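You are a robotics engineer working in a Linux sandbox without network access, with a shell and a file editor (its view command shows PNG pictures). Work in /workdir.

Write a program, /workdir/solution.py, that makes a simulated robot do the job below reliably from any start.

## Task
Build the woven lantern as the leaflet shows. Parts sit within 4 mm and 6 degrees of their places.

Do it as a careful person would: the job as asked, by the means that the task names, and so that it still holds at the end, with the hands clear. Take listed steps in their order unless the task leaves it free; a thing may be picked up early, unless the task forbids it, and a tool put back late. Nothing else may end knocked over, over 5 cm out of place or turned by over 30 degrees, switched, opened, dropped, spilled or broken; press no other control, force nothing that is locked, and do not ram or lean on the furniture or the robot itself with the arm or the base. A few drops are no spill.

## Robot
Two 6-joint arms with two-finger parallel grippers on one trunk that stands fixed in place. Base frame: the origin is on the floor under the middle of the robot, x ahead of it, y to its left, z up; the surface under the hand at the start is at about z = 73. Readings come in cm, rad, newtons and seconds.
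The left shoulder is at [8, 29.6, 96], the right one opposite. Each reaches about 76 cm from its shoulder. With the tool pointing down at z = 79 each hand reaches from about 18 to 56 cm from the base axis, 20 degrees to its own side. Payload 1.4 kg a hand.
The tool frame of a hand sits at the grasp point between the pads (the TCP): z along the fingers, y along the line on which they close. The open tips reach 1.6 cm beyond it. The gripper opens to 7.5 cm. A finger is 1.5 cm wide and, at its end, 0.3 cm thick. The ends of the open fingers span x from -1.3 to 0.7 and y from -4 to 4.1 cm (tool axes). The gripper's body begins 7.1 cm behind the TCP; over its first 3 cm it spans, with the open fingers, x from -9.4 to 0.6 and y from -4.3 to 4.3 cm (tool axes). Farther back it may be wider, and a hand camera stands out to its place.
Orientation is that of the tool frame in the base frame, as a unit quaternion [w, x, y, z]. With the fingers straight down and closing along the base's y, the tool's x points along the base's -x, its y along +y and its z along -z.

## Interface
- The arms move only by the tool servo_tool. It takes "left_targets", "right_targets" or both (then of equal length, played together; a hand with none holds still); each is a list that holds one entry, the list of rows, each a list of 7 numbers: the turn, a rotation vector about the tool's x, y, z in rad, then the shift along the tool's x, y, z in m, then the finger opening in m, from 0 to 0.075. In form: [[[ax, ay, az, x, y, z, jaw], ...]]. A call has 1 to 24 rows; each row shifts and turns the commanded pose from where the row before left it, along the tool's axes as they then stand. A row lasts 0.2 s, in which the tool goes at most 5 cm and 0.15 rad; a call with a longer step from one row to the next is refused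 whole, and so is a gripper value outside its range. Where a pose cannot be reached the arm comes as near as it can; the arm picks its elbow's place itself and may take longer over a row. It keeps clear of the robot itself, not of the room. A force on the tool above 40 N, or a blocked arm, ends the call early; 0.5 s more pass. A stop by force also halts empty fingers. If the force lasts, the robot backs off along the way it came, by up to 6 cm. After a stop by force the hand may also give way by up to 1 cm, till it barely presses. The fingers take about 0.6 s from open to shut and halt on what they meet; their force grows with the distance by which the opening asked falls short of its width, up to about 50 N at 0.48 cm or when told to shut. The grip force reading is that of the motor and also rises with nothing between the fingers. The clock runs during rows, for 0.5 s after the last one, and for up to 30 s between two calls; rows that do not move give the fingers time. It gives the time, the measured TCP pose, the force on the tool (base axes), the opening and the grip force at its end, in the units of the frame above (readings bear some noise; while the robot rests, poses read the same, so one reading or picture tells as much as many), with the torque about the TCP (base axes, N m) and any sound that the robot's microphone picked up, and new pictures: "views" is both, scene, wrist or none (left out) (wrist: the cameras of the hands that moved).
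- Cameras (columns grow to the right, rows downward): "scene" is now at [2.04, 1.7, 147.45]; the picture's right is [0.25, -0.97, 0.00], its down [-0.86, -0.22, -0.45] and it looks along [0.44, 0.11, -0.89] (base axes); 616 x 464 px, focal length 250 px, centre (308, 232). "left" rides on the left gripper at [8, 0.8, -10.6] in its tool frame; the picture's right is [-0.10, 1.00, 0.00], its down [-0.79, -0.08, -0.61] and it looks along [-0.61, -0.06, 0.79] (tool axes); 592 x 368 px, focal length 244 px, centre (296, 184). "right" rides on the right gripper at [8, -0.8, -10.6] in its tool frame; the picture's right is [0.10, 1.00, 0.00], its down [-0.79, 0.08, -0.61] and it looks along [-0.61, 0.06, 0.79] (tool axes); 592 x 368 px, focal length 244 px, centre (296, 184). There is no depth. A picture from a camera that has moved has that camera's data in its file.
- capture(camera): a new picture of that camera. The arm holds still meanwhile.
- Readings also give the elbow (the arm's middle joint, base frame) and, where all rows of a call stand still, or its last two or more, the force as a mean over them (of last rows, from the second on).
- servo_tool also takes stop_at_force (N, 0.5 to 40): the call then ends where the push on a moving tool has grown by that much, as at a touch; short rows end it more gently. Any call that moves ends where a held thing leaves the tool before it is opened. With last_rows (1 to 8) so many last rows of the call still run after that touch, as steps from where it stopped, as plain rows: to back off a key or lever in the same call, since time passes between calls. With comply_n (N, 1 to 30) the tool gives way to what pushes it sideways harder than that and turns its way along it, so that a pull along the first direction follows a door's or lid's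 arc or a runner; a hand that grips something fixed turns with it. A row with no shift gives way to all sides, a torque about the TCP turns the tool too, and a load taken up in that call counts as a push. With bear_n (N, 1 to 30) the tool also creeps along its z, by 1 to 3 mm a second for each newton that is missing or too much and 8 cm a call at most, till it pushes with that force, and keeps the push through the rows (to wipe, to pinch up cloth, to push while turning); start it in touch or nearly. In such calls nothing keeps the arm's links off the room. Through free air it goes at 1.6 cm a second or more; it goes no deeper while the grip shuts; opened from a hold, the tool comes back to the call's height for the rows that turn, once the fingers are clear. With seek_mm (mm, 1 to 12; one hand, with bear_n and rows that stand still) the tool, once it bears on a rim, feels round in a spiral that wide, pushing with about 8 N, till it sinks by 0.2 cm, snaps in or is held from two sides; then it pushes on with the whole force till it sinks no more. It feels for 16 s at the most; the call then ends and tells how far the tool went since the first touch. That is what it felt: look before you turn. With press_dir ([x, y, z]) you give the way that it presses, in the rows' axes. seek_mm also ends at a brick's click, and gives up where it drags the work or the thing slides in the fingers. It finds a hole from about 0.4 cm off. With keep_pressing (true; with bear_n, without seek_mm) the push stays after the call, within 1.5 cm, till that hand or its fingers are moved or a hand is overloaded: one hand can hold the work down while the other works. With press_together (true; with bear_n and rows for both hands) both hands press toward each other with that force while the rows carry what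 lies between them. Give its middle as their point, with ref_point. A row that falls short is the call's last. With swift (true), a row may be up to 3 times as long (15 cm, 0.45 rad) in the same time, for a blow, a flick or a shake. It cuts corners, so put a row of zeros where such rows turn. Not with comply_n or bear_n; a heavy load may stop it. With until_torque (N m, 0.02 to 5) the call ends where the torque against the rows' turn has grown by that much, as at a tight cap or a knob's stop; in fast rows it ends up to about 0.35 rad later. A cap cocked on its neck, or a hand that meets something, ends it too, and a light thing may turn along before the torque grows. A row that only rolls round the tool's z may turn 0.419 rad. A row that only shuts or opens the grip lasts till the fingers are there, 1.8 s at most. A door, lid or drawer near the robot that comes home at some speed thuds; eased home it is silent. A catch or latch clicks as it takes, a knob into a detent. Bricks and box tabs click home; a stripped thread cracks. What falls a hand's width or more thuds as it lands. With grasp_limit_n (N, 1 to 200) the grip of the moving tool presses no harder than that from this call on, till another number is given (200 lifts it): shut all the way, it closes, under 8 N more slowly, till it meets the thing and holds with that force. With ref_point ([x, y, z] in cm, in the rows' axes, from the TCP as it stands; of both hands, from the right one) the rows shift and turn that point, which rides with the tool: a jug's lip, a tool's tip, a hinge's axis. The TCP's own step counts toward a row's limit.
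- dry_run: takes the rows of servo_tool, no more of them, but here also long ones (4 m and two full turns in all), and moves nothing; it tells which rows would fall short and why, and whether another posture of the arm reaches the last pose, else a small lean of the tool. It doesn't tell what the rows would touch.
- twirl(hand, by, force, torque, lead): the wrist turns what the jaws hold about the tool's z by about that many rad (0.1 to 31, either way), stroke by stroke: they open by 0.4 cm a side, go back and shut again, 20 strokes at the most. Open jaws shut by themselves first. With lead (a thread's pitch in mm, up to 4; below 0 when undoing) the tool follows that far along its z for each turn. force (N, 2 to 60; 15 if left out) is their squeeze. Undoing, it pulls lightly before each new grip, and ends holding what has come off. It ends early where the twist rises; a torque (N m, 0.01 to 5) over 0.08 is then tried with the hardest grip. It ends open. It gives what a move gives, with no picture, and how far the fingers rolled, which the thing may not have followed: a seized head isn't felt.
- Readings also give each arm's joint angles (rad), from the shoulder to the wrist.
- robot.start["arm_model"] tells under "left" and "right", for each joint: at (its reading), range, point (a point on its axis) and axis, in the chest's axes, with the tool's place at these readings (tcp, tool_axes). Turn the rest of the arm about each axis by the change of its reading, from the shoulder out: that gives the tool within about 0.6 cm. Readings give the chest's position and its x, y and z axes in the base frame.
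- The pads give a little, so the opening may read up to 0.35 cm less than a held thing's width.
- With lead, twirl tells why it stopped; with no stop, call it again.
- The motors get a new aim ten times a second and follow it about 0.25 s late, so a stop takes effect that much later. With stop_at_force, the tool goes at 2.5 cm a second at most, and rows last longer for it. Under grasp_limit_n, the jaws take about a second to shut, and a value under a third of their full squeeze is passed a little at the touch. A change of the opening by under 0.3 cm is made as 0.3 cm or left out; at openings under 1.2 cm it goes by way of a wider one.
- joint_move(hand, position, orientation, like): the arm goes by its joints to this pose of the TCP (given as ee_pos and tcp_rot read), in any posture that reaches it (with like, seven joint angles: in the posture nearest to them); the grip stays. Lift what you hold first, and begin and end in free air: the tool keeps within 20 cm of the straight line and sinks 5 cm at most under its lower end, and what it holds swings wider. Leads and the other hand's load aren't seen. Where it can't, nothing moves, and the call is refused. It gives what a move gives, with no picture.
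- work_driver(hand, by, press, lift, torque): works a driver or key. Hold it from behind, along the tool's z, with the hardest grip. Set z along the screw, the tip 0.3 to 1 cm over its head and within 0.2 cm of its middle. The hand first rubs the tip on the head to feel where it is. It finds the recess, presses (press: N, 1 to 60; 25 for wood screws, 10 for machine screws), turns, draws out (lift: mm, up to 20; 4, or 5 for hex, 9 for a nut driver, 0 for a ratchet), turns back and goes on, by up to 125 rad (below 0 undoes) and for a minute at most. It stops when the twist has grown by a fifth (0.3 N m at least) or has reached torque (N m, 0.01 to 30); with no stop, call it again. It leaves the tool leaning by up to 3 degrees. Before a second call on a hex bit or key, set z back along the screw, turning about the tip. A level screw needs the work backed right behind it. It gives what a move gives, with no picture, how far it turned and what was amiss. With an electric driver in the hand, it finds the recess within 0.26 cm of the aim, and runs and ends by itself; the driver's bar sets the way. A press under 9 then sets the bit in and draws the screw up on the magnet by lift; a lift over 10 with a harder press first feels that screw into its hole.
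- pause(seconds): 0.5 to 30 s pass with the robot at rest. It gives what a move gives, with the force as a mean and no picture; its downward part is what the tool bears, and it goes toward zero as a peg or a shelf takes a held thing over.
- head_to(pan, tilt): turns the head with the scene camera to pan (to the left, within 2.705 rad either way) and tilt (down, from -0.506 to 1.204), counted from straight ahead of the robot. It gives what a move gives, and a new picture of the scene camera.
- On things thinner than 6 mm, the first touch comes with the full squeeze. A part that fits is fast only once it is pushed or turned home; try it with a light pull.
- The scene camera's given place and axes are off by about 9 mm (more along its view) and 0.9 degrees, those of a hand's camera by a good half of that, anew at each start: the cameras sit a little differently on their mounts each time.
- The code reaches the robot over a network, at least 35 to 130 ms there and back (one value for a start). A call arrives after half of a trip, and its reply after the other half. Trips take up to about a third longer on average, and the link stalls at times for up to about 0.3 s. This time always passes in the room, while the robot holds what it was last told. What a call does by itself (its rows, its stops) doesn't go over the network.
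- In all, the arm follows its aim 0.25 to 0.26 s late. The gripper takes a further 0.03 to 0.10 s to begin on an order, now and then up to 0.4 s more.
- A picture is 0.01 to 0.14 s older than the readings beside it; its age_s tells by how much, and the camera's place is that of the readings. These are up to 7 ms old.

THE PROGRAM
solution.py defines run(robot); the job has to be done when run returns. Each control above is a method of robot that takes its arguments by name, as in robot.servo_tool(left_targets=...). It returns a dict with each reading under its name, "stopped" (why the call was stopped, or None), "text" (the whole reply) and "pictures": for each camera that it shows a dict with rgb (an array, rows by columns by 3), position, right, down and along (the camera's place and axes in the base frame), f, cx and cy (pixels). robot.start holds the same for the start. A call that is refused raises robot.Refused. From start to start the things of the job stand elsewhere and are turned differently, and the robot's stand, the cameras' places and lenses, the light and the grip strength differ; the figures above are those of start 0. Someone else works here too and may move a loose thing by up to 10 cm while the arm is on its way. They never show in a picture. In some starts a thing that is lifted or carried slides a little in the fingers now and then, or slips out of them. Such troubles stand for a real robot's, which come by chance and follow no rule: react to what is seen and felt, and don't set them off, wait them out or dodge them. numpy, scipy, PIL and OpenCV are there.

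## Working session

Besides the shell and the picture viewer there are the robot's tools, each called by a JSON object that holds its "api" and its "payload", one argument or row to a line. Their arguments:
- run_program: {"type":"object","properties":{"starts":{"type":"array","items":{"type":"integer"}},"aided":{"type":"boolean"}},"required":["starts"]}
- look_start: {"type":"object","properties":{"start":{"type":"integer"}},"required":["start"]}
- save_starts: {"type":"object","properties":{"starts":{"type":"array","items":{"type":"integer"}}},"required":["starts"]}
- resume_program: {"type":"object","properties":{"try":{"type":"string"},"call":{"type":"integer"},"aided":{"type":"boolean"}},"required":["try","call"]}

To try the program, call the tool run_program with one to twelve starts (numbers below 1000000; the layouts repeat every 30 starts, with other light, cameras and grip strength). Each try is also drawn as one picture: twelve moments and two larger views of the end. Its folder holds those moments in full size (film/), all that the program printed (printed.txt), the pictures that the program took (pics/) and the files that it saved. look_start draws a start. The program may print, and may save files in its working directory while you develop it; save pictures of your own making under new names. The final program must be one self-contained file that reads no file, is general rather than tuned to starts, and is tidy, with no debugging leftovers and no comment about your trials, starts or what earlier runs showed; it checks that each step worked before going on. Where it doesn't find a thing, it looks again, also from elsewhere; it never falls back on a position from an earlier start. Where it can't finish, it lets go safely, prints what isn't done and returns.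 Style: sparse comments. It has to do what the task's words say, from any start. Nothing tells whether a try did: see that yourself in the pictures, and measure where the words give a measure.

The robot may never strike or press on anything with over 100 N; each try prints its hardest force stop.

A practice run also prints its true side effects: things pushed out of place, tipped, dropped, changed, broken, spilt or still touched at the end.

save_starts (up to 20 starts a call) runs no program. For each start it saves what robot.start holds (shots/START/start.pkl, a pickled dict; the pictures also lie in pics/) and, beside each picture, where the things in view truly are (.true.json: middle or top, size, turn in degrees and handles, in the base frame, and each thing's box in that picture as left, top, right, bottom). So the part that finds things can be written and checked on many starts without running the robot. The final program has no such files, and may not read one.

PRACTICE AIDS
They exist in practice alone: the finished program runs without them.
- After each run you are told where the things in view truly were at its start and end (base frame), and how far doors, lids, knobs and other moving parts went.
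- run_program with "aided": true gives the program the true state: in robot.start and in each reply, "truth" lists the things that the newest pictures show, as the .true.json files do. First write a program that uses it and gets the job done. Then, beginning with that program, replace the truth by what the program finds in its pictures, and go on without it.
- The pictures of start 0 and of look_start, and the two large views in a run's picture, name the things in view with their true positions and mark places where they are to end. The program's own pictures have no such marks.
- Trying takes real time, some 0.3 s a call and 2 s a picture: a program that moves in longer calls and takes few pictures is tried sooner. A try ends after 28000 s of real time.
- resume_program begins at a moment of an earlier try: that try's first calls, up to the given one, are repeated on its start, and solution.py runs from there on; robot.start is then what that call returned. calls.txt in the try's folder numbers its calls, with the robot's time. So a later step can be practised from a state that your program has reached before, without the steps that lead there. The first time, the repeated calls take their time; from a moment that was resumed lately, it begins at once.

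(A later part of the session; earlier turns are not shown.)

```bash
cd /workdir && cat src/c_view2.py src/c_view3.py src/c_view4.py src/d_room.py
```

```text
def caneness(view):
    return np.clip((view.cane / (view.rgb[..., 1] + 8) - 0.05) / 0.17, 0, 1)


def rib_score(view, image, tops, tips):
    """How well ribs with these ends match the picture: along their length, at the top and at the tip."""
    down = unit(tips - tops)[..., None, :]
    tops, tips = tops[..., None, :], tips[..., None, :]

    def mean(P):
        values = view.look(image, P)
        return np.nansum(values, -1) / np.maximum(np.isfinite(values).sum(-1), 1)

    def facing(end, side):
        face = RIB_R * np.cross(side, down)
        return end + face * np.sign(np.sum(face * (view.eye - end), -1, keepdims=True))

    body = tops + down * np.linspace(0.5, np.linalg.norm(tips - tops, axis=-1).max() - 0.5, 16)[:, None]
    side, steps = unit(np.cross(down, body - view.eye)), np.array([0.15, 0.35, 0.6])[:, None] * down
    length = sum(mean(body + 0.2 * s * side) - mean(body + 0.62 * s * side) for s in (-1, 1)) / 2
    top, tip = facing(tops, side[..., :1, :]), facing(tips, side[..., -1:, :])
    return length, mean(top + steps) - mean(top - steps), mean(tip - 2 * steps) - mean(tip + 2 * steps)


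def rib_outline(shown, top=True):
    """The outline of a rib whose origin is its tip, from `shown` cm above the tip upward."""
    def outline(view, eye, reach):
        face = unit(eye * [1, 1, 0])
        side, out = np.cross(Z, face), level(heading(face) + np.linspace(-0.8, 0.8, 7))
        axis = np.linspace(shown + 0.6, RIB_LEN - 2.5, 30)[:, None] * Z
        for s in (-1, 1):
            yield view.cane, 8, axis + s * RIB_R * side, Z + 0 * axis, -s * side + 0 * axis
        if top:
            yield view.rgb[..., 2], 12, (RIB_R - 0.07) * out + RIB_LEN * Z, np.cross(Z, out), Z + 0 * out
        if shown == 0:
            yield view.cane, 8, (RIB_R - 0.03) * out + 0.1 * Z, np.cross(Z, out), Z + 0 * out
    return outline


def upright(tip, top, like=np.eye(3)):
    """The pose of a rib from its ends, turned as little as may be from the axes `like`."""
    up = unit(top - tip)
    axis = np.cross(like[:, 2], up)
    return pose(tip, turn(unit(axis + 1e-12) * np.arctan2(np.linalg.norm(axis), like[:, 2] @ up)) @ like)


def fit_rib(views, guess, outline, *how):
    T, _, quality = fit_outline(views, guess, outline, *how)
    return upright(T[:3, 3], apply(T, Z), guess[:3, :3]), quality


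def find_standing_rib(view, rib, reach=1.4):
    """The pose of a rib whose tip is known, as at the bottom of a hole, and how sure that is."""
    lean = np.mgrid[-reach:reach + 0.01:0.07, -reach:reach + 0.01:0.07].reshape(2, -1).T
    tip, tops = rib[:3, 3], apply(rib, np.c_[lean, np.full(len(lean), RIB_LEN)])
    length, top, _ = rib_score(view, caneness(view), tops, (tops + tip) / 2)
    best = np.argmax(length + top - 0.3 * np.linalg.norm(lean, axis=1))
    guess = upright(tip, tops[best], rib[:3, :3])
    T = fit_rib([view], guess, rib_outline(5), (4, 3, 2), [0.02] * 3 + [0.1, 0.1, 0.01])[0]
    return T, min(length[best] + top[best], 2 * length[best] + 0.5)


def find_held_rib(view, tool, held):
    """The rib's pose in the tool frame, looked for round the pose `held`, and the fit's quality."""
    swing, slide, across = np.mgrid[-0.3:0.3:0.008, -1.6:1.61:0.1, -0.02:0.021:0.008].reshape(3, -1)
    up = Rotation.from_rotvec(np.c_[across, swing, 0 * swing]).apply(held[:3, 2])
    tops = apply(held, (RIB_LEN - 1) * Z) + (1 + slide[:, None]) * up
    image = caneness(view)
    image[:80] *= np.clip(view.red[:80] / 30 - 2, 0, 1)
    ends = apply(tool, tops), apply(tool, tops - RIB_LEN * up)
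    length, top, tip = rib_score(view, image, *ends)
    lighter = rib_score(view, -1.6 * np.log(view.red + 20), *ends)[1]
    top = np.tanh(1.3 * np.maximum(top, lighter)) - 0.25 * np.minimum(np.abs(slide), 0.4)
    best = np.argmax(length + top + tip - 0.5 * np.abs(swing) - 0.15 * slide)
    guess = tool @ upright(tops[best] - RIB_LEN * up[best], tops[best], held[:3, :3])
    T, quality = fit_rib([view], guess, rib_outline(0, False), (3, 2, 2), [0.02] * 3 + [0.03] * 3, (RIB_LEN - 1) * Z)
    return inv(tool) @ T, min(quality, tip[best])


def find_offered_rib(views, rib):
    """The pose of a rib that the other hand holds out, from pictures of its free end, and how sure that is."""
    images = [caneness(view) for view in views]

    def scores(tops):
        return np.mean([rib_score(view, image, tops, tops - 5 * rib[:3, 2]) for view, image in zip(views, images)], 0)

    tops = apply(rib, np.mgrid[-2.5:2.51:0.12, -2.5:2.51:0.12, 0:1].reshape(3, -1).T + (RIB_LEN - 1.5) * Z)
    tops = tops[scores(tops)[0].argmax()] + np.arange(-1, 4, 0.1)[:, None] * rib[:3, 2]
    length, top, _ = scores(tops)
    best = np.argmax(length + top)
    guess = shifted(rib, tops[best] - apply(rib, RIB_LEN * Z))
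    T = fit_rib(views, guess, rib_outline(8, False), (6, 4, 3, 2), [0.05] * 3 + [0.3] * 3, (RIB_LEN - 1) * Z)[0]
    return T @ pose(((tops[best] - apply(T, RIB_LEN * Z)) @ T[:3, 2]) * Z), length[best] + top[best]


def find_hole(view, hole):
    grid = hole + np.mgrid[-1:1.01:0.1, -1:1.01:0.1, 0:1].reshape(3, -1).T[:, None]
    contrast = np.nanmean(np.nan_to_num(view.look(view.red, grid + 0.7 * around(12)), nan=100), 1)
    contrast -= np.nan_to_num(view.look(view.red, grid + 0.25 * around(6)), nan=255).mean(1)
    outline = lambda *_: [(view.red, 25, *rim(np.zeros(3), HOLE_R, 24))]
    T, _, quality = fit_outline([view], pose(grid[contrast.argmax(), 0]), outline, (3, 2, 2), [1e-4] * 3 + [0.3, 0.3, 1e-3])
    return T[:3, 3], quality


class Shape:
    """A round part: all that lies within `skin` of its profile, a chain of (radius, height) points.

    Its tint is its colour against the table's, on a log scale; the mix of colours rises at its edge.
    """

    def __init__(self, profile, skin, tint, mix=(-1, 1, 0)):
        self.profile, self.skin, self.tint, self.mix = np.array(profile, float), skin, tint, np.float32(mix)
        self.radius, self.height = self.profile.max(0) + skin

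    def hoops(self, step):
        return np.vstack([line(a, b, step)[:-1] for a, b in zip(self.profile, self.profile[1:])] + [self.profile[-1]])

    def distance(self, P):
        flat = np.stack([np.linalg.norm(P[..., :2], axis=-1), P[..., 2]], -1)
        return np.min([rod(a, b, self.skin)(flat) for a, b in zip(self.profile, self.profile[1:])], 0)

    def solid(self, T):
        return lambda P: self.distance(apply(inv(T), P))

    def balls(self, T):
        P = np.vstack([z * Z + r * around(int(5 * r) + 1) for r, z in self.hoops(2.5)])
        return np.c_[apply(T, P), np.full(len(P), self.skin + 0.1)]

    def edges(self, eye, n=64, step=3.0):
        """Points of the silhouette, tangents, and directions that lead off the part."""
        r, z = self.hoops(min(step, self.radius / 2)).T[..., None, None]
        centres = (r * around(n) + z * Z).reshape(-1, 3)
        along, ray = np.cross(Z, centres), unit(centres - eye)
        off = unit(np.cross(along, ray) + 1e-9)
        P, along, ray, off = (np.r_[a, b] for a, b in ((centres, centres), (along, along), (ray, ray), (off, -off)))
        P = P + self.skin * off
        depths = line(-2 * self.radius - 2, 2 * self.radius + 2, 0.3)[:, None, None]
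        seen = self.distance(P + depths * ray).min(0) > -0.015
        seen &= self.distance(P + 0.25 * off + depths * ray).min(0) > 0.15
        return P[seen], unit(along[seen] + 1e-9), off[seen]

    def outline(self, view, eye, reach):
        yield (view.rgb @ self.mix, 10, *self.edges(eye))

    def template(self, eye):
        """Points that lie just inside the silhouette, and points just outside it."""
        P, _, off = self.edges(eye, 32)
        return P - (0.7 if self.profile[-1, 0] < 1 else 0.3) * off, P + 0.7 * off


def band(k, *looks):
    return Shape([(6.93 - 0.513 * k, 0.26), (6.52 - 0.513 * k, 2.64)], 0.255, *looks)


SHAPES = {
    "foot": Shape([(0.1, 0.2), (7.8, 0.2), (7.8, 1.8), (0.1, 1.8)], 0.2, (0.3, -0.1, -0.15)),
    "candle": Shape([(0.1, 0.15), (1.75, 0.15), (1.75, 4.85), (0.1, 4.85)], 0.15, (0.55, 0.35, 0.42), (-0.3, 0, -0.7)),
    "black band": band(0, (-1, -1.08, -1.04), (0, 1, 0)),
    "wide openwork band": band(1, (0.38, 0.14, 0.08)),
    "striped band": band(2, (0.02, -0.22, -0.29)),
    "narrow openwork band": band(3, (0.35, 0.1, 0.04)),
    "red band": band(4, (0.06, -0.68, -0.67)),
    "crown": Shape([(4.38, 0.27), (4.1, 1.8), (3.4, 2.35), (0.1, 2.43)], 0.27, (-0.8, -0.95, -0.88), (0, 1, 0)),
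}
STACK = list(SHAPES)[2:]


def spots_in(x0, x1, y0, y1, step):
    return np.mgrid[x0:x1:step, y0:y1:step, TABLE:TABLE + 1].reshape(3, -1).T


def matcher(view, tint):
    """A function that picks the spot where a thing of this tint best fills some points and leaves others bare."""
    def unlike(colour):
        amiss = colour - tint
        return 0.6 * np.maximum(np.abs(amiss.mean(-1)) - 0.12, 0) + 3 * np.maximum(amiss.std(-1) - 0.04, 0)

    in_the_way = view.thing * np.clip(1.5 - 6 * unlike(view.tint), 0.5, 1.5)
    image = np.dstack([np.isfinite(view.thing), view.thing, in_the_way, view.tint])
    image = np.pad(np.nan_to_num(image).astype(np.float32), ((1, 1), (1, 1), (0, 0)))

    def mean(P):
        u = np.clip(view.pixel(P) + 1.5, 0, np.array(image.shape[1::-1]) - 1).astype(int)
        means = image[u[..., 1], u[..., 0]].mean(1)
        return means[:, 1:] / np.maximum(means[:, :1], 0.01), np.minimum(means[:, 0] / 0.6, 1)

    def best(spots, inside, outside):
        (filled, known), (bare, also_known) = mean(spots[:, None] + inside), mean(spots[:, None] + outside)
        score = (filled[:, 0] - bare[:, 1] - unlike(filled[:, 2:])) * known * also_known
        return score.max(), spots[score.argmax()]

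    return best


def find_part(view, shape, near, reach):
    """The pose of a round part that lies on the table near a place, and how well it matches."""
    x, y, _ = spot = near[:3, 3]
    best = matcher(view, shape.tint)
    for width in (reach, 1):
        score, spot = best(spots_in(x - width, x + width, y - width, y + width, 0.2), *shape.template(view.eye - spot))
        x, y, _ = spot
    T = fit_outline([view], pose(spot), shape.outline, (8, 5, 3), [1e-3] * 3 + [1, 1, 0.01])[0]
    T = fit_outline([view], T, shape.outline, (3, 2), [0.005] * 3 + [0.3, 0.3, 0.1])[0]
    return pose(T[:3, 3]), score


def find_held_part(view, shape, T):
    T, _, quality = fit_outline([view], T, shape.outline, (16, 10, 6, 4, 3, 3), [0.1] * 3 + [1] * 3, shape.height / 2 * Z)
    return T, quality


def search_table(view, names):
    """The poses of those parts that are seen; no two are given the same place."""
    matches, tile = [], spots_in(0, 12, 0, 12, 0.4) * [1, 1, 0]
    for name in names:
        best = matcher(view, SHAPES[name].tint)
        for corner in spots_in(14, 74, -54, 78, 12):
            inside, outside = SHAPES[name].template(view.eye - corner - [6, 6, 0])
            if len(inside) > 8:
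                matches.append((*best(corner + tile, inside, outside), name))
    found = {}
    for score, spot, name in sorted(matches, key=lambda match: -match[0]):
        apart = all(np.linalg.norm(spot - T[:3, 3]) > SHAPES[other].radius for other, T in found.items())
        if score > 0.6 and apart and name not in found:
            found[name] = pose(spot)
    return found


def search_rack(view):
    corners = np.sign(around(8)[1::2])
    border = np.vstack([line(a, b, 0.25) for a, b in zip(corners, np.roll(corners, 1, 0))])
    inside, outside = border * (RACK_BLOCK - 0.8) + 3 * Z, border * (RACK_PLATE + 1.5) + Z
    score, spot = matcher(view, (0.55, 0.22, 0.08))(spots_in(25, 65, -40, 40, 0.5), inside, outside)
    return pose([*spot[:2], RACK_TOP]) if score > 0.4 else None


def search_leaflet(view):
    """The leaflet's pose: the origin is in the middle of its lower edge, x toward its back."""
    up = np.linspace(1, 10, 10)[:, None] * LEAFLET_UP
    edges = (line(-20 * Y, 20 * Y, 1.2), Y, -LEAFLET_UP), (21 * Y + up, LEAFLET_UP, Y), (-21 * Y + up, LEAFLET_UP, -Y)
    P, along, out = (np.vstack([edge[i] + (i > 0) * 0 * edge[0] for edge in edges]) for i in range(3))
    best, spots, matches = matcher(view, (0.5, 0.3, 0.42)), spots_in(44, 72, -10, 55, 0.7), []
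    for yaw in np.arange(-0.6, 0.61, 0.04):
        R = turn(yaw * Z)
        matches.append((*best(spots, (P - 0.9 * out) @ R.T, (P + 1.2 * out) @ R.T), R))
    score, spot, R = max(matches, key=lambda match: match[0])
    outline = lambda *_: [(-view.red, 20, P, along, out)]
    return fit_outline([view], pose(spot, R), outline, (4, 3), [1e-4, 1e-4, 0.1, 1, 1, 1e-3])[0] if score > 0.4 else None


def in_the_open(P, eye, solids, beyond):
    """Which lines of sight to these points, and on for some way beyond them, pass all the solids."""
    rays = P + line(-22, beyond, 0.4)[:, None, None] * unit(P - eye)
    return np.min([solid(rays).min(0) for solid in solids], 0) > 0.05


def anchor(views, foot, screens):
    """The foot's place by its rim, and the fit's quality; each view is then turned to show it just there."""
    rims = {}
    for view in views:
        image, least, P, along, out = next(foot_rim(view, apply(inv(foot), view.eye), 0))
        seen = in_the_open(apply(foot, P + 0.3 * out), view.eye, screens, 0)
        rims[view] = [(image, least, P[seen], along[seen], out[seen])]
    outline = lambda view, *_: rims[view]
    foot, qualities = fit_outline(views, foot, outline, (8, 6, 4), [1e-4] * 3 + [1, 1, 1e-3])[0], []
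    for view in views:
        T, _, quality = fit_outline([view], foot, outline, (5, 3, 2), [0.01] * 3 + [0.01] * 3, apply(inv(foot), view.eye))
        view.T = foot @ inv(T) @ view.T
        qualities.append(quality)
    return foot, min(qualities)


def find_stacked_part(views, shape, seat, others):
    """How far a part lies off its seat in the lantern, and the fit's quality."""
    sides = {}
    for view in views:
        P, along, off = shape.edges(view.eye - seat[:3, 3], 128, 0.4)
        seen = in_the_open(seat[:3, 3] + P + 0.4 * off, view.eye, others, 22)
        sides[view] = [(view.rgb @ shape.mix, 10, P[seen], along[seen], off[seen])]
    T, _, quality = fit_outline(views, seat, lambda view, *_: sides[view], (8, 6, 4, 3), [1e-4] * 3 + [0.5, 0.5, 0.01])
    return offset(seat, T)[3:], quality


def find_rib_tops(views, tips, options):
    """For ribs that stand close together: which of each one's possible tops fits the pictures, and how well."""
    images, picks, fits = [caneness(view) - 0.5 for view in views], [len(tops) // 2 for tops in options], [0] * len(tips)
    along, across = np.linspace(0.3, 0.98, 30)[:, None, None], np.linspace(-0.34, 0.34, 5)[:, None, None, None]
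    for k in list(range(len(tips))) * 3:
        body, unshared, whole = tips[k] + along * (options[k] - tips[k]), 0, 0
        for view, image in zip(views, images):
            P, rest = body + across * unit(np.cross(options[k] - tips[k], body - view.eye)), image.copy()
            for j in set(range(len(tips))) - {k}:
                ends = np.array([tips[j], options[j][picks[j]]])
                side = RIB_R * unit(np.cross(ends[1] - ends[0], ends - view.eye))
                cv2.fillConvexPoly(rest, np.int32(16 * view.pixel(np.r_[ends + side, (ends - side)[::-1]])), 0, shift=4)
            unshared += np.nan_to_num(view.look(rest, P)).mean((0, 1))
            whole += np.nan_to_num(view.look(image, P)).mean((0, 1))
        picks[k] = np.argmax(unshared + 0.3 * whole)
        fits[k] = whole[picks[k]] / len(views) + 0.5
    return picks, fits


def rod(a, b, radius):
    def distance(P):
        u = np.clip(np.sum((P - a) * (b - a), -1) / np.sum((b - a) ** 2, -1), 0, 1)
        return np.linalg.norm(P - a - u[..., None] * (b - a), axis=-1) - radius
    return distance


def beyond(d):
    return np.linalg.norm(np.maximum(d, 0), axis=-1) + np.minimum(d.max(-1), 0)


def box(T, half):
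    return lambda P: beyond(np.abs(apply(inv(T), P)) - half)


def drum(centre, radius, top):
    return lambda P: beyond(np.stack([np.linalg.norm(P[..., :2] - centre[:2], axis=-1) - radius, P[..., 2] - top], -1))


def leaflet_solid(T):
    board, stand = box(T @ pose([10, 0, 13]), [10.5, 21.5, 14]), T[:3, :3] @ np.cross(LEAFLET_UP, Y)
    return lambda P: np.maximum(board(P), (P - T[:3, 3]) @ stand - 0.5)


def cloud(centres, radii):
    def distance(P):
        squares = np.sum(P ** 2, -1)[..., None] - 2 * P @ centres.T + np.sum(centres ** 2, 1)
        return np.min(np.sqrt(np.maximum(squares, 0)) - radii, -1)
    return distance


def moved(balls, T):
    balls = np.asarray(balls)
    return np.c_[apply(T, balls[:, :3]), balls[:, 3]]


def rib_balls(rib):
    return np.c_[apply(rib, line(0 * Z, RIB_LEN * Z, 0.75)), np.full(26, RIB_R)]


def rib_solid(rib):
    return rod(rib[:3, 3], apply(rib, (RIB_LEN - RIB_R) * Z), RIB_R + 0.05)


def shortest_way(start, goal, clearance, margin, low, high):
    """Corners of a path in joint space that keeps the margin, but for its ends, where there may be less."""
    ends = np.array([start, goal])
    at_ends = clearance(ends)

    def free(q):
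        from_ends = np.linalg.norm((q[:, None] - ends) * LEVER, axis=-1)
        return clearance(q) >= np.minimum(margin, np.min(at_ends - 0.15 + 0.12 * from_ends, 1))

    def passable(a, b):
        steps = line(a * LEVER, b * LEVER, 1.0) / LEVER
        return free(steps[::5]).all() and free(steps).all()

    if passable(start, goal):
        return [start, goal]
    random, nodes, known = np.random.default_rng(0), ends, {(0, 1): False}
    for width in (6, 10, 14, 20, 26):
        along = np.clip(random.uniform(-0.25, 1.25, (90, 1)), 0, 1)
        new = np.clip(start + along * (goal - start) + random.normal(size=(90, 6)) * width / np.maximum(LEVER, 30), low, high)
        nodes = np.vstack([nodes, new[clearance(new) > margin]])
        cost = np.linalg.norm((nodes[:, None] - nodes) * LEVER, axis=-1) + 4
        for (i, j), good in known.items():
            cost[i, j] = cost[j, i] = cost[i, j] * good
        for _ in range(250):
            before = dijkstra(cost, indices=1, return_predecessors=True)[1]
            if before[0] < 0:
                break
            way = [0]
            while way[-1] != 1:
                way.append(before[way[-1]])
            for i, j in map(sorted, zip(way, way[1:])):
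                if (i, j) not in known:
                    known[i, j] = passable(nodes[i], nodes[j])
                if not known[i, j]:
                    cost[i, j] = cost[j, i] = 0
                    break
            else:
                return list(nodes[way])
    raise Trouble("there is no free way for the arm")
```

```bash
cd /workdir && cat src/e_hand.py src/f_calib.py
```

```text
class Hand:
    """Moves one arm in true poses and keeps it clear of the room's solids."""

    def __init__(self, robot, side, solids):
        self.robot, self.side, self.solids = robot, side, solids
        self.arm, self.as_read = Arm(robot.start, side), Arm(robot.start, side)
        self.take(robot.start)
        self.aim, self.jaw, self.first_gap = self.read, 7.5, self.gap
        self.table = table_colour(robot.start["pictures"][side])
        self.nominal_mount = inv(self.arm.fk(self.read)) @ View(robot.start["pictures"][side]).T
        self.mount, self.other, self.calibrated = self.nominal_mount, None, False
        self.hold(None, None)

    def hold(self, name, held):
        """Notes what is in the fingers, and its pose in the tool frame."""
        self.holds, self.held = name, held
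        self.load = NO_BALLS if name is None else rib_balls(held) if name == "rib" else SHAPES[name].balls(held)

    def check_hold(self):
        if self.holds and abs(self.gap - self.jaw) < 0.25:
            name = self.holds
            self.hold(None, None)
            raise Trouble(f"the {name} is not in the fingers")

    def take(self, reply):
        self.reply = reply
        self.read = np.array(reply[self.side + "_joint angles"])[JOINTS]
        self.gap = reply[self.side + "_finger_gap"]
        self.force = np.array(reply[self.side + "_contact_force"])

    @property
    def q(self):
        return self.arm.true_angles(self.read)

    @property
    def T(self):
        return self.arm.fk(self.q)

    def clearance(self, q, ignore=(), jaw=None, load=None):
        riders = np.vstack([hand_balls(self.gap if jaw is None else jaw), self.load if load is None else load])
        P, radii = self.arm.balls(q, riders)
        solids = [solid for name, solid in self.solids.items() if name not in ignore]
        if "arm" not in ignore:
            solids.append(cloud(*self.other.arm.balls(self.other.q, np.vstack([COARSE_HAND, self.other.load[::3]]))))
        room = np.min([(solid(P) - radii).min(-1) for solid in solids], 0)
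        return np.minimum(room, self.from_body(q, riders))

    def from_body(self, q, riders):
        """How far the hand is from the trunk and the upper arm, less what the robot itself keeps clear."""
        T, joints, _ = self.as_read.skeleton(q - self.arm.zero)
        P, joints = apply(T, riders[:, :3]), joints[..., None, :]
        shoulder = rod(self.arm.point[0] - 6 * Z, self.arm.point[0] + 3 * Z, 3.8)
        upper_arm = rod(joints[..., 1, :, :], joints[..., 2, :, :], 3.8)
        return np.min([(part(P) - riders[:, 3]).min(-1) for part in (PLATE, MAST, shoulder, upper_arm)], 0) - 1.7

    def play(self, aims, jaw=None, step=4.5, rest=0, picture=False):
        """Runs through commanded joint angles."""
        self.jaw = self.jaw if jaw is None else float(np.clip(jaw, 0, 7.5))
        rows, last = [], self.aim
        for aim in aims:
            fine = self.arm.fk(np.linspace(last, aim, 9))
            sizes = np.linalg.norm([offset(a, b).reshape(2, 3) for a, b in zip(fine, fine[1:])], axis=2)
            poses = self.arm.fk(np.linspace(last, aim, int(8 * np.max(sizes / [min(0.135, step / 20), step])) + 2))
            rows += [offset(pose(), inv(a) @ b) * [1, 1, 1, 0.01, 0.01, 0.01] for a, b in zip(poses, poses[1:])]
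            last = aim
        rows = [[*map(float, row), self.jaw / 100] for row in rows + [np.zeros(6)] * rest]
        for i in range(0, len(rows), 24):
            views = "wrist" if picture and i + 24 >= len(rows) else "none"
            self.take(self.robot.servo_tool(**{self.side + "_targets": [rows[i:i + 24]]}, views=views))
            self.aim = self.read
            self.check_hold()
            if self.reply["stopped"] or "out of reach" in self.reply["text"]:
                raise Trouble(f"the {self.side} arm was held up")
        self.aim = last

    def travel(self, q, margin=2.0, ignore=(), **options):
        """Goes to these angles round whatever stands in the way."""
        low, high = (self.arm.range + [0.15, -0.15]).T
        way = shortest_way(self.q, q, lambda q: self.clearance(q, ignore), margin, low, high)
        aims = [self.arm.read_angles(corner) for corner in way[1:]]
        self.play(np.repeat(aims, 2, axis=0), **options)

    def glide(self, goal, **options):
        """Goes straight to a pose."""
        start, q, aims = self.T, self.q, []
        lead, way = self.aim - self.read, offset(start, goal)
        for u in line(0, 1, 1.5 / (np.linalg.norm(way * [20, 20, 20, 1, 1, 1]) + 0.1))[1:]:
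            q = self.arm.ik(nudged(start, u * way), q, 0.01)
            if q is None:
                raise Trouble("a pose is out of reach")
            aims.append(self.arm.read_angles(q) + lead * (1 - u))
        self.play(aims, **options)

    def nudge(self, step, **options):
        """Moves the command by a small turn about the TCP and a shift."""
        T, P, A = self.arm.skeleton(self.q)
        J = np.r_[A.T, np.cross(A, T[:3, 3] - P).T] * [[20], [20], [20], [1], [1], [1]]
        dq = np.linalg.solve(J.T @ J + 0.5 * np.eye(6), J.T @ (step * [20, 20, 20, 1, 1, 1]))
        self.play([self.aim + dq], **options)

    def correction(self, goal, point):
        """The step that brings a point of the tool to its place in the goal; its attitude matters less."""
        T = self.T
        spin = offset(T, goal)[:3]
        spin *= max(0, 1 - 0.006 / (np.linalg.norm(spin) + 1e-9))
        return np.r_[spin, apply(goal, point) - apply(T, point) - np.cross(spin, T[:3, :3] @ point)]

    def settle(self, goal, within=0.2, point=np.zeros(3), tries=4):
        for _ in range(tries):
            if np.linalg.norm(apply(goal, point) - apply(self.T, point)) < within:
                break
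            self.nudge(0.8 * self.correction(goal, point))

    def judge(self, poses, ignore=(), jaw=None, load=None):
        """The least clearance over these poses, from the joints' ends too, or None if one is out of reach."""
        qs = [None]
        for T in poses:
            qs.append(self.arm.ik(T, qs[-1]))
            if qs[-1] is None:
                return None
        qs = np.array(qs[1:])
        return min(self.clearance(qs, ignore, jaw, load).min(), 12 * np.abs(qs[..., None] - self.arm.range).min())

    def choose(self, options, enough, ignore=(), jaw=None, load=None):
        """From (cost, poses, result) options, the result with the best clearance less cost, and that clearance."""
        best = -np.inf, None, -np.inf
        for cost, poses, result in sorted(options, key=lambda option: option[0]):
            if enough - cost <= best[0]:
                break
            room = self.judge(poses, ignore, jaw, load)
            if room is not None and min(room, enough) - cost > best[0]:
                best = min(room, enough) - cost, result, room
        return best[1:]

    def go(self, goal, **options):
        q = self.arm.ik(goal)
        if q is None:
            raise Trouble("a pose is out of reach")
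        self.travel(q, **options)

    def grip(self, jaw):
        self.play([], jaw, rest=3)

    def let_go(self, jaw):
        self.hold(None, None)
        self.grip(jaw)

    def rise(self, shift, **options):
        """Backs off by a shift; the hand swings outward at the end of its reach, and gives way to the trunk."""
        axis, own = np.cross(level(self.arm.bearing(self.T[:3, 3])), Z), hand_balls(self.gap)
        for ahead, swing in itertools.product((0, 1, 2.5, 5), (0, 0.05, 0.1, 0.2, 0.3)):
            goal = nudged(self.T, np.r_[swing * axis, shift + ahead * X])
            q = self.arm.ik(goal, self.q, 0.03)
            if q is not None and self.from_body(q, own) > 0.1:
                return self.glide(goal, step=1.5, **options)

    def park(self):
        if np.abs(self.read - PARKED).max() > 0.1:
            self.travel(self.arm.true_angles(PARKED))

    def view(self, hidden=None):
        """The newest picture; with hidden balls given, the robot is masked as well."""
        pictures = self.reply["pictures"]
        if self.side not in pictures:
            pictures = self.robot.capture(camera=self.side)["pictures"]
        hidden = () if hidden is None else np.vstack([hidden, PLATE_EDGE, moved(hand_balls(self.gap), self.T)])
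        return View(pictures[self.side], self.T @ self.mount, self.table, hidden)


PARKED = np.array([-1.4, 0.02, 1.68, 1.4, 1.57, 0])
NO_BALLS = np.zeros((0, 4))
PLATE, MAST = box(pose([0, 0, 83]), [15.2, 42.2, 2.5]), rod(85 * Z, 150 * Z, 4.5)
PLATE_EDGE = np.array([(x, y, 85, 1.5) for x in (15, 13, 11) for y in range(-42, 43)])
COARSE_HAND = np.array([(0, 0, -0.5, 2.5), (-3, 0, -4, 4), (-4.4, 0, -8, 6.8), (-4.4, 0, -15, 4), (7, 0, -12, 3.5)])


class Sighting:
    """The steps that tell where the things and the hands truly are."""

    def furnish(self):
        """Builds the room's solids from what is known."""
        self.solids.clear()
        self.solids["table"] = lambda P: P[..., 2] - TABLE
        self.solids["sill"] = lambda P: 82 - P[..., 0]
        self.solids["leaflet"] = leaflet_solid(self.leaflet)
        self.solids["foot"] = drum(self.foot[:3, 3], FOOT_R, FOOT_TOP + 0.2)
        self.solids["ring"] = drum(self.foot[:3, 3], 2.4, RING_TOP + 5.7 * ("candle" in self.placed))
        self.solids["block"] = box(self.rack @ pose(-2.5 * Z), RACK_PLATE + 2.5 * Z)
        self.solids.update({("rack", slot): rib_solid(self.racked(slot)) for slot in self.slots})
        self.solids.update({("rib", hole): rib_solid(self.planted(hole)) for hole in self.holes})
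        self.solids.update({name: SHAPES[name].solid(self.seat(name)) for name in self.placed})
        self.solids.update({name: SHAPES[name].solid(T) for name, T in self.at.items()})

    def scene_views(self):
        for hand in self.hands:
            hand.park()
        for pan, tilt in ((0.25, 1.0), (0, 1.1), (0.5, 0.9)):
            view = View(self.robot.head_to(pan=pan, tilt=tilt)["pictures"]["scene"])
            view.T = shifted(view.T, self.scene_error)
            yield view

    def get_bearings(self):
        """Finds everything with the scene camera, then calibrates the left hand on the foot and the rack."""
        self.scene_error = np.zeros(3)
        for view in self.scene_views():
            found, rack, leaflet = search_table(view, SHAPES), search_rack(view), search_leaflet(view)
            if "foot" in found and rack is not None and leaflet is not None:
                break
        else:
            raise Trouble("the foot, the rack or the leaflet is not to be seen")
        self.foot, self.rack, self.leaflet = shifted(found.pop("foot"), (FOOT_TOP - TABLE) * Z), rack, leaflet
        self.at, seen = found, self.foot
        self.furnish()
        self.foot, self.rack = self.calibrate_hand(self.left, [
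            (self.foot, find_foot, ((0, 0, 17), (0.7, 0.35, 14), (0, 0.6, 16), (-0.7, 0.35, 14))),
            (self.rack, find_rack, ((0, 0.3, 20), (0.5, 0.6, 19)))], [0.02, 1, 1])
        self.scene_error = offset(seen, self.foot)[3:]
        self.note("bearings", self.foot[:3, 3], self.rack[:3, 3], self.scene_error, list(found))
        self.leaflet = shifted(leaflet, self.scene_error)
        self.at = {name: shifted(T, self.scene_error) for name, T in found.items()}
        self.furnish()

    def ready(self, hand):
        """Makes way for this hand, and calibrates it on the rack before its first use."""
        hand.other.park()
        if not hand.calibrated:
            views = (0, 0.15, 22), (0.7, 0.45, 19), (0, 0.7, 20), (-0.7, 0.45, 19)
            self.calibrate_hand(hand, [(self.rack, find_rack, views)], [0.002, 0.05, 0.05])

    def calibrate_hand(self, hand, marks, doubt):
        """Looks at marks, given as (pose, finder, views), from several sides; returns their poses."""
        fingers = fit_fingers(View(self.robot.start["pictures"][hand.side], hand.nominal_mount), hand.first_gap)
        hand.mount, sightings, poses = inv(fingers[0]) @ hand.nominal_mount, [], [mark[0] for mark in marks]
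        for mark, (_, find, views) in enumerate(marks):
            for yaw, tilt, distance in views:
                if self.look_at(hand, poses[mark][:3, 3], yaw, tilt, distance):
                    view = hand.view()
                    T, information, quality = find(view, poses[mark])
                    self.note("sight", hand.side, mark, offset(poses[mark], T), quality)
                    if quality > 0.5:
                        sightings.append((mark, hand.read, view.T, T, information))
                        hand.mount, poses, misfit = calibrate(hand.arm, hand.nominal_mount, fingers, sightings, poses, doubt)
            if 2 * sum(sighting[0] == mark for sighting in sightings) < len(views):
                raise Trouble("the hand's camera does not find the foot or the rack")
        self.note("zero", np.degrees(hand.arm.zero), hand.arm.shift, misfit)
        if misfit > 2.5:
            raise Trouble("the sightings do not agree")
        hand.calibrated = True
        return poses

    def lookout(self, hand, spot, yaw, tilt, distance, ignore=()):
        """Angles from which the hand's camera sees the spot well, as near as may be to the pose asked."""
        changes = np.mgrid[-1.6:1.61:0.4, -0.8:0.81:0.2, 0:13:4].reshape(3, -1).T
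        screens = [solid for name, solid in self.solids.items() if name not in ignore and name[0] not in ("rib", "rack")]
        for swing, more, farther in changes[np.argsort(np.abs(changes) @ [1.1, 1.3, 0.07], kind="stable")]:
            R = attitude(hand.arm.bearing(spot) + yaw + swing, tilt + more)
            T = pose(spot - R @ [-2, 0, distance + farther], R)
            sight = line(spot + 2 * Z, (T @ hand.mount)[:3, 3], 1.0)[4:]
            if min(solid(sight).min() for solid in screens) > 1 and PLATE(sight).min() > 3:
                q = hand.arm.ik(T)
                if q is not None and hand.clearance(q, jaw=7.5) > (2 if hand.calibrated else 4):
                    return q
        return None

    def look_at(self, hand, *where):
        q = self.lookout(hand, *where)
        if q is not None:
            hand.travel(q, 1.8 if hand.calibrated else 3.5, jaw=None if hand.holds else 7.5, rest=1, picture=True)
        return q is not None

    def locate(self, hand, name):
        """Takes a close look at a loose part."""
        for yaw in (0, 0.7):
            if self.look_at(hand, self.at[name][:3, 3], yaw, 0.3, 13, [name]):
                T, score = find_part(hand.view(NO_BALLS), SHAPES[name], self.at[name], 4)
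                self.note("locate", hand.side, name, offset(self.at[name], T)[3:], score)
                if score > 0.5:
                    self.at[name] = T
                    return self.furnish()
        del self.at[name]
        self.furnish()
        raise Trouble(f"the {name} is not where it was seen")

    def survey(self, name=None):
        """Looks for all loose parts anew, and for the named one from other places too."""
        names = [other for other in list(SHAPES)[1:] if other not in self.placed]

        def search(view):
            found = search_table(view, names)
            self.at.update({n: T for n, T in found.items() if self.solids["foot"](T[:3, 3]) > 0})
            self.furnish()
            self.note("survey", {n: T[:2, 3] for n, T in found.items()})
            return name is None or name in self.at

        if any(map(search, self.scene_views())):
            return
        names = [name]
        for spot in [np.array([x, y, TABLE]) for x in (20, 58, 40) for y in (15, 35, 55, -10, -30)]:
            hand = self.left if spot[1] > 0 else self.right
            hand.other.park()
            if self.look_at(hand, spot, 0, 0.2, 22) and search(hand.view(NO_BALLS)):
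                return
        raise Trouble(f"the {name} is nowhere to be seen")

    def lantern_views(self):
        """Pictures of the lantern from two sides, set right by the foot's rim."""
        hand, where = self.left, (0.3, 25, self.lantern())
        self.ready(hand)
        views = [hand.view(NO_BALLS) for yaw in (0.8, -0.8) if self.look_at(hand, self.foot[:3, 3], yaw, *where)]
        foot, quality = anchor(views, self.foot, [self.solids[name] for name in self.placed])
        self.note("anchor", offset(self.foot, foot)[3:5], round(quality, 2))
        if len(views) < 2 or quality < 0.2:
            raise Trouble("the foot is not in its place")
        self.foot = foot
        self.furnish()
        return views

    def refind_foot(self):
        self.ready(self.left)
        for yaw in (0, 0.7, -0.7):
            if self.look_at(self.left, self.foot[:3, 3], yaw, 0.3, 20, list(SHAPES) + ["ring"]):
                T, _, quality = find_foot(self.left.view(), self.foot, 11)
                self.note("foot", offset(self.foot, turned_like(T, self.foot)), quality)
                if quality > 0.4:
                    yaw = heading(turned_like(T, self.foot)[:3, 0])
                    self.foot = pose([*T[:2, 3], FOOT_TOP], turn(yaw * Z))
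                    return self.furnish()
        raise Trouble("the foot is not to be seen")
```

```bash
cd /workdir && cat src/g_ribs.py src/i_job.py src/x_log.py src/y_base.py
```

```text
def top_grip(slant, point=(-0.2, 0, 0.3), depth=1.1):
    """A rib's pose in the frame of a tool that holds it by its top, its tip slanted toward the camera."""
    R = attitude(0, slant).T
    return pose(point - (RIB_LEN - depth) * R[:, 2], R)


class Ribs:
    """The steps that carry the ribs from the rack to the foot. Only the left hand plants them."""

    def racked(self, slot):
        return pose(apply(self.rack, RACK_HOLES[slot] - RACK_DEPTH * Z))

    def planted(self, hole, more=0.04, sideways=None):
        """The pose of a rib that stands in this hole of the foot, and leans by more than the hole does."""
        out = self.foot[:3, :3] @ around(8)[hole]
        sideways = self.holes.get(hole, 0) if sideways is None else sideways
        R = turn((LEAN + more) * np.cross(out, Z) - sideways * out)
        return pose(self.foot[:3, 3] + HOLE_CIRCLE * out, R) @ pose(-HOLE_DEPTH * Z)

    def top_grips(self, hand):
        """Grips on a rib's top, the best first. The left camera has to see the rib's tip."""
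        if hand is self.right:
            return [top_grip(slant) for slant in np.radians([30, 38, 22, 46])]
        camera = View(self.robot.start["pictures"]["left"], hand.mount)
        grips = [top_grip(slant) for slant in np.radians(np.arange(25, 10, -0.5))]
        return [min(grips, key=lambda held: abs(camera.pixel(held[:3, 3])[1] - row)) for row in (36, 27, 20)]

    def draw_plan(self, hand, slot, rib):
        """The poses above, on and after the grip of a rib in the rack, with that grip; and their clearance."""
        bearing, options = hand.arm.bearing(rib[:3, 3]), []
        steps = pose(3.3 * Z, turn(-0.04 * Y)), pose(), pose(3.8 * Z, turn(-0.045 * Y))
        for rank, held in enumerate(self.top_grips(hand)):
            for yaw in np.radians([0, 12, -12, 25, -25, 40, -40]):
                poses = [rib @ pose(R=turn((bearing + yaw) * Z)) @ step @ inv(held) for step in steps]
                options.append((0.6 * abs(yaw) + 0.15 * rank, poses, (*poses, held)))
        return hand.choose(options, 1.2, [("rack", slot), "arm"], 2.8)

    def add_rib(self):
        if not self.left.holds and not self.right.holds:
            self.fetch_rib()
        if self.left.holds and not self.good_grip:
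            self.hand_over(self.left)
        if self.right.holds:
            self.hand_over(self.right)
        far = lambda hole: np.linalg.norm(self.planted(hole)[:3, 3] - self.left.arm.point[0])
        self.plant_rib(max(set(range(8)) - set(self.holes), key=far))

    def fetch_rib(self):
        for least in (0.7, 0.3):
            for hand in self.hands:
                for slot in sorted(self.slots, key=lambda slot: np.linalg.norm(self.racked(slot)[:3, 3] - hand.arm.point[0])):
                    if self.draw_plan(hand, slot, self.racked(slot))[1] > least:
                        return self.draw_rib(hand, slot)
        raise Trouble("no rib is in reach")

    def draw_rib(self, hand, slot):
        self.ready(hand)
        first = self.draw_plan(hand, slot, self.racked(slot))[0]
        if first is None:
            raise Trouble("a rib is out of reach")
        hand.go(first[0], jaw=2.8, rest=1, picture=True)
        rib, sure = find_standing_rib(hand.view(), self.racked(slot))
        self.note("rack", hand.side, slot, apply(rib, RIB_LEN * Z) - self.racked(slot)[:3, 3], sure)
        if sure < 0.9:
            raise Trouble("a rib is not in its place in the rack")
        _, grip, lifted, held = self.draw_plan(hand, slot, rib)[0] or first
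        self.grasp_rib(hand, grip, held)
        self.slots.remove(slot)
        self.furnish()
        hand.glide(lifted, step=1.2)

    def grasp_rib(self, hand, grip, held):
        hand.glide(grip, step=1.5)
        hand.settle(grip, 0.15)
        hand.grip(0)
        if not 0.4 < hand.gap < 1:
            hand.grip(2.8)
            raise Trouble("the fingers missed a rib")
        hand.hold("rib", shifted(held, (inv(hand.T) @ grip)[:3, 3] * [1, 0, 1]))
        self.good_grip = True

    def meeting(self, giver):
        """How a rib is held out to the other hand: the giver's pose, the taker's poses and the taker's grip."""
        taker, best = giver.other, (0, None)
        held, across = self.top_grips(taker)[0], np.sign(taker.arm.point[0, 1])
        spins = [pose(R=turn(angle * Z)) for angle in np.radians(np.arange(0, 360, 20))]
        for swing, rise, x in itertools.product((0, 0.4, -0.4), (0, 0.4, -0.4), (34, 40)):
            up = np.cos(rise) * level(across * (np.pi / 2 + swing)) + np.sin(rise) * Z
            rib = upright([x, 0, 107] - RIB_LEN / 2 * up, [x, 0, 107] + RIB_LEN / 2 * up)
            offers = [rib @ spin @ pose(RIB_LEN * Z, turn(np.pi * X)) @ inv(giver.held) for spin in spins]
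            offer, room = giver.choose([(0, [T, shifted(T, -4 * up)], T) for T in offers], 4, ["arm"])
            if room > best[0]:
                steps = [(pose(7 * Z, turn(s * 0.6 * Z)), pose(3.5 * Z), pose()) for s in (-1, 1)]
                takes = [[rib @ spin @ step @ inv(held) for step in some] for spin in spins for some in steps]
                take, also = taker.choose([(0, poses, poses) for poses in takes], 4, ["arm"], 2.8)
                best = max(best, (min(room, also), (offer, take, held)), key=lambda option: option[0])
                if best[0] > 2.5:
                    break
        if best[1] is None:
            raise Trouble("the hands cannot meet")
        return best[1]

    def hand_over(self, giver):
        taker = giver.other
        if not taker.calibrated:
            self.ready(taker)
        self.ready(giver)
        offer, (aside, before, grip), held = self.meeting(giver)
        giver.go(offer, rest=1)
        rib = giver.T @ inv(offer) @ grip @ held
        taker.go(aside, jaw=2.8, rest=1, picture=True)
        views = [taker.view()]
        taker.glide(before, step=2.5, rest=1, picture=True)
        seen, sure = find_offered_rib(views + [taker.view()], rib)
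        self.note("offer", giver.side, apply(seen, RIB_LEN * Z) - apply(rib, RIB_LEN * Z), offset(rib, seen)[:3], sure)
        if sure < 0.8:
            raise Trouble("the rib that is held out is not to be seen")
        self.grasp_rib(taker, seen @ inv(held), held)
        giver.let_go(2.8)
        giver.rise(-4 * rib[:3, 2])
        giver.park()

    def hole_options(self, hole):
        """Ways to plant a rib: it hovers with its tip beside the hole, so that the camera sees both."""
        hand, seat = self.left, self.planted(hole, -0.01)
        mouth, bearing = apply(seat, HOLE_DEPTH * Z), hand.arm.bearing(seat[:3, 3])
        others = [solid for name, solid in self.solids.items() if name[0] == "rib" or name == "ring"]
        for yaw in np.radians(np.arange(-60, 61, 10)):
            R = seat[:3, :3] @ turn((bearing + yaw) * Z)
            eye = (pose(mouth, R) @ inv(hand.held) @ hand.mount)[:3, 3]
            sight = (eye - mouth) / ((eye - mouth) @ R[:, 2])
            for side, back in itertools.product((1, -1), (0, 0.06)):
                tip = mouth + 1.3 * sight + 1.35 * side * R[:, 1]
                hover = upright(tip, mouth + 1.3 * sight + R @ [-back * RIB_LEN, 0, RIB_LEN], R)
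                lines = np.vstack([line(end + sight, eye, 0.5) for end in (mouth, tip)])
                hidden = any(solid(lines).min() < 0.55 for solid in others)
                poses = [T @ inv(hand.held) for T in (hover, pose(mouth, R @ turn(-back * Y)), pose(seat[:3, 3], R))]
                yield 0.5 * abs(yaw) + 3 * back + hidden, poses, (poses[0], R, back, sight)

    def plant_rib(self, hole):
        hand = self.left
        self.ready(hand)
        expected = apply(self.planted(hole), HOLE_DEPTH * Z)
        for attempt in range(6):
            choice, room = hand.choose(self.hole_options(hole), 0.7, ["foot", "table"], 1.4, NO_BALLS)
            if choice is None or room < 0:
                break
            hover, R, back, sight = choice
            if attempt:
                hand.glide(hover, step=1, rest=1, picture=True)
            else:
                hand.go(hover, margin=1.5, rest=1, picture=True)
            view = hand.view()
            held, sure = find_held_rib(view, hand.T, hand.held)
            mouth, quality = find_hole(view, expected)
            self.note("over", hole, round(room, 2), mouth - expected, round(quality, 2), held[:3, 3], apply(held, RIB_LEN * Z), round(sure, 2))
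            if quality < 0.4 or np.linalg.norm(mouth - expected) > 0.7:
                raise Trouble("a hole of the foot is not in its place")
            if sure < 0.25:
                break
            hand.hold("rib", held)
            aim, inward = mouth + 0.04 * max(attempt - 1, 0) * level(2.4 * attempt), unit(np.cross(Z, R[:, 2]))

            def at(height):
                tip, deep = aim + height * R[:, 2] + max(height + 0.2, 0) * (sight - R[:, 2]), np.clip(-height, 0, 1)
                return pose(tip, turn(0.03 * deep * inward) @ R @ turn(back * (deep - 1) * Y)) @ inv(held)

            if self.insert(at, aim, R[:, 2], 2.3) > 0.72:
                return self.release_rib(hole, mouth - expected)
            hand.glide(at(0.9), step=0.7)
        self.good_grip = False
        raise Trouble("a rib does not go into its hole")

    def insert(self, at, mouth, up, deepest):
        """Lowers the load in short steps along at(height) until it is held up; returns how deep it has got."""
        hand, tip = self.left, self.left.held[:3, 3]
        hand.glide(at(1.15), step=1)
        height = asked = (apply(hand.T, tip) - mouth) @ up
        waits = 0
        while (hand.force @ up < 3.2 or height > 0.6) and height - asked < 0.8 and height > -deepest:
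            aside = np.linalg.norm(apply(at(height), tip) - apply(hand.T, tip))
            wait = height > 0.1 and aside > 0.08 + 0.25 * height and waits < 6
            step = 0 if wait else 0.35 if height > 0.7 else 0.25
            gain = 0.6 if height > -0.3 else 0.3
            hand.nudge(offset(at(height), at(height - step)) + gain * hand.correction(at(height), tip))
            height, asked, waits = (apply(hand.T, tip) - mouth) @ up, asked - step, waits + wait
            self.note("   in", round(asked, 2), round(height, 2), apply(hand.T, tip) - apply(at(height), tip), round(hand.force @ up, 1))
        hand.play([hand.aim + 0.5 * (hand.read - hand.aim)])
        return -height

    def release_rib(self, hole, error):
        """Leans the planted rib straight toward the middle, lets it go and sees that it stands."""
        hand, goal = self.left, shifted(self.planted(hole, 0.03), error)
        top, up = apply(hand.held, RIB_LEN * Z), goal[:3, 2]
        for _ in range(5):
            amiss = np.cross(up, np.cross(apply(goal, RIB_LEN * Z) - apply(hand.T, top), up))
            self.note("   top", amiss)
            if np.linalg.norm(amiss) < 0.14:
                break
            hand.nudge(0.7 * np.r_[np.cross(up, amiss) / RIB_LEN, amiss])
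        hand.let_go(1.6)
        hand.rise(3.4 * up, rest=1, picture=True)
        rib, sure = find_standing_rib(hand.view(), shifted(self.planted(hole), error), 0.9)
        self.note("stands", hole, apply(rib, RIB_LEN * Z) - apply(self.planted(hole), RIB_LEN * Z) - error, sure)
        if sure < 0.6:
            raise Trouble("a rib does not stand in its hole")
        self.holes[hole] = 0
        self.furnish()

    def true_ribs(self):
        """Whether all ribs stand straight; those that have slid sideways in their holes are set right."""
        if len(self.holes) < 8:
            return False
        views, leans = self.lantern_views(), np.mgrid[0.02:0.061:0.01, -0.08:0.081:0.004].reshape(2, -1).T
        tops = [np.array([apply(self.planted(hole, *lean), RIB_LEN * Z) for lean in leans]) for hole in range(8)]
        picks, fits = find_rib_tops(views, [self.planted(hole, 0.04, 0)[:3, 3] for hole in range(8)], tops)
        self.holes = {hole: leans[picks[hole], 1] for hole in range(8) if fits[hole] > 0.3}
        self.note("leans", 7.55 * leans[picks, 1], np.array(fits))
        self.furnish()
        crooked = [hole for hole, sideways in self.holes.items() if abs(sideways) > 0.022]
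        for hole in sorted(crooked, key=lambda hole: -abs(self.holes[hole])):
            self.straighten(hole)
        return len(self.holes) == 8 and not crooked

    def straighten(self, hole):
        """Takes a planted rib by its top, with one finger inside the circle of ribs and one outside."""
        hand, rib, options = self.left, self.planted(hole, 0.025), []
        bearing, out = hand.arm.bearing(rib[:3, 3]), heading(rib[:3, 3] - self.foot[:3, 3])
        for yaw, slant, x in itertools.product(np.radians(np.arange(-100, 101, 10)), (0.2, 0.45, 0), (-0.1, 0.3, -0.6)):
            held, askew = top_grip(slant, (x, 0, 0.8), 0.4), abs(np.cos(bearing + yaw - out))
            tool = rib @ pose(R=turn((bearing + yaw) * Z)) @ inv(held)
            cost = 0.1 * abs(yaw) + 0.5 * askew + 0.3 * abs(x + 0.1) + 0.2 * abs(slant - 0.2)
            options.append((cost, [shifted(tool, 3 * Z), tool], (tool, held)))
        choice, room = hand.choose(options, 0.6, [("rib", hole)], 2.0)
        if room < 0:
            return
        tool, held = choice
        hand.go(shifted(tool, 3 * Z), margin=1.5, jaw=2.0, rest=1, picture=True)
        seen, sure = find_standing_rib(hand.view(), self.planted(hole), 0.5)
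        error = (apply(seen, RIB_LEN * Z) - apply(self.planted(hole), RIB_LEN * Z)) * [1, 1, 0]
        self.note("straighten", hole, round(room, 2), error, round(sure, 2))
        self.grasp_rib(hand, shifted(tool, error), held)
        del self.holes[hole]
        self.good_grip = False
        self.furnish()
        self.release_rib(hole, error)


class Job(Sighting, Ribs, Parts):
    def __init__(self, robot):
        self.robot = robot
        self.solids = {"things": box(pose([60, 0, 80]), [45, 70, 12]), "leaflet": box(pose([70, 20, 85]), [15, 40, 15])}
        self.hands = self.left, self.right = Hand(robot, "left", self.solids), Hand(robot, "right", self.solids)
        self.left.other, self.right.other = self.right, self.left
        self.at, self.slots, self.holes, self.placed = {}, set(range(8)), {}, []
        self.good_grip = True

    def build(self):
        self.attempt(self.get_bearings)
        self.attempt(self.add_candle)
        for _ in range(6):
            while len(self.holes) < 8:
                self.attempt(self.add_rib)
            if self.attempt(self.true_ribs):
                break
        for name in STACK:
            self.attempt(self.add_ring, name)

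    def attempt(self, step, *args):
        for left in range(5, -1, -1):
            try:
                if left < 5:
                    self.recover()
                return step(*args)
            except (Trouble, self.robot.Refused) as trouble:
                self.note("TROUBLE", step.__name__, trouble)
                if not left:
                    raise Trouble(str(trouble)) from None

    def recover(self):
        """Backs off, and finds out anew where everything is."""
        for hand in self.hands:
            hand.rise(4 * Z)
        if self.left.calibrated:
            for hand in self.hands:
                if hand.holds in SHAPES:
                    self.set_down(hand)
            self.survey()
            self.refind_foot()

    def withdraw(self):
        for hand in self.hands:
            try:
                hand.rise(4 * Z)
                if hand.holds:
                    self.set_down(hand)
                hand.park()
            except (Trouble, self.robot.Refused) as trouble:
                print(f"The {hand.side} hand could not be drawn back: {trouble}.")


def run(robot):
    job = Job(robot)
    try:
        job.build()
        print("The lantern is built.")
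    except Trouble as trouble:
        missing = [name for name in ["candle"] + STACK if name not in job.placed]
        print(f"Not finished: {trouble}. Ribs missing: {8 - len(job.holes)}; parts missing: {', '.join(missing) or 'none'}.")
    job.withdraw()
import pickle, traceback
np.set_printoptions(suppress=True,precision=2,linewidth=170)
OUT=[]
def log(*a):
    if not OUT: OUT.append(open('out.txt','w'))
    print(*a,file=OUT[0]); OUT[0].flush()
class Spy:
    def __init__(s,robot): s.r=robot; s.start=robot.start; s.Refused=robot.Refused; s.L=[robot.start]
    def __getattr__(s,n):
        def call(**k):
            r=getattr(s.r,n)(**k); s.L.append(r)
            extra=[l for l in r['text'].split('\n') if l and not l.startswith(('left_','right_','chest','head','time','left joints','right joints','Picture','pictures','taken'))]
            if extra or r.get('stopped'): log('  #',len(s.L)-1,n,r.get('stopped'),[e[:200] for e in extra])
            return r
        return call
    def n(s): return len(s.L)-1
    def truth(s,name):
        for r in s.L[::-1]:
            t=[t for t in r.get('truth') or [] if name in t['name']]
            if t: return t
    def save(s): pickle.dump(s.L,open('log.pkl','wb'))
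import os
final_run=run
def note(s,*a): log(s.robot.n(),*a)
Job.note=note
_attempt=Job.attempt
def attempt(s,step,*args):
    n=s.robot.n()
    if s.skip and step.__name__ in('get_bearings',) or step.__name__=='add_candle' and 'candle' in s.placed or s.skip and step.__name__=='add_ring' and args[0] in s.placed: return
    d={k:v for k,v in s.__dict__.items() if k not in('robot','solids','left','right','hands','skip')}
    for h in s.hands: d[h.side]={k:v for k,v in h.__dict__.items() if k not in('robot','solids','other','reply','as_read')}; d[h.side]['arm']=h.arm.__dict__
    STATES[n]=pickle.dumps(d); log(n,'STEP',step.__name__,*[a for a in args if isinstance(a,str)])
    return _attempt(s,step,*args)
Job.attempt=attempt; Job.skip=False; STATES={}
_init=Job.__init__
def init(s,robot):
    if RESUME:
        old=pickle.load(open('/workdir/runs/%s/log.pkl'%RESUME[0],'rb'))[:RESUME[1]+1]; now=robot.start; robot.start=old[0]; robot.L=old
        _init(s,robot); STATES.update({k:v for k,v in pickle.load(open('/workdir/runs/%s/states.pkl'%RESUME[0],'rb')).items() if k<=RESUME[1]})
        d=pickle.loads(STATES[RESUME[1]])
        for h in s.hands:
            e=d.pop(h.side); h.arm.__dict__.update(e.pop('arm')); h.__dict__.update(e); h.take(now)
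        s.__dict__.update(d); s.skip=True; s.furnish()
    else: _init(s,robot)
Job.__init__=init
def run(robot):
    robot=Spy(robot)
    try: final_run(robot)
    except Exception: log(traceback.format_exc()); print('EXC')
    robot.save(); pickle.dump(STATES,open('states.pkl','wb'))
```

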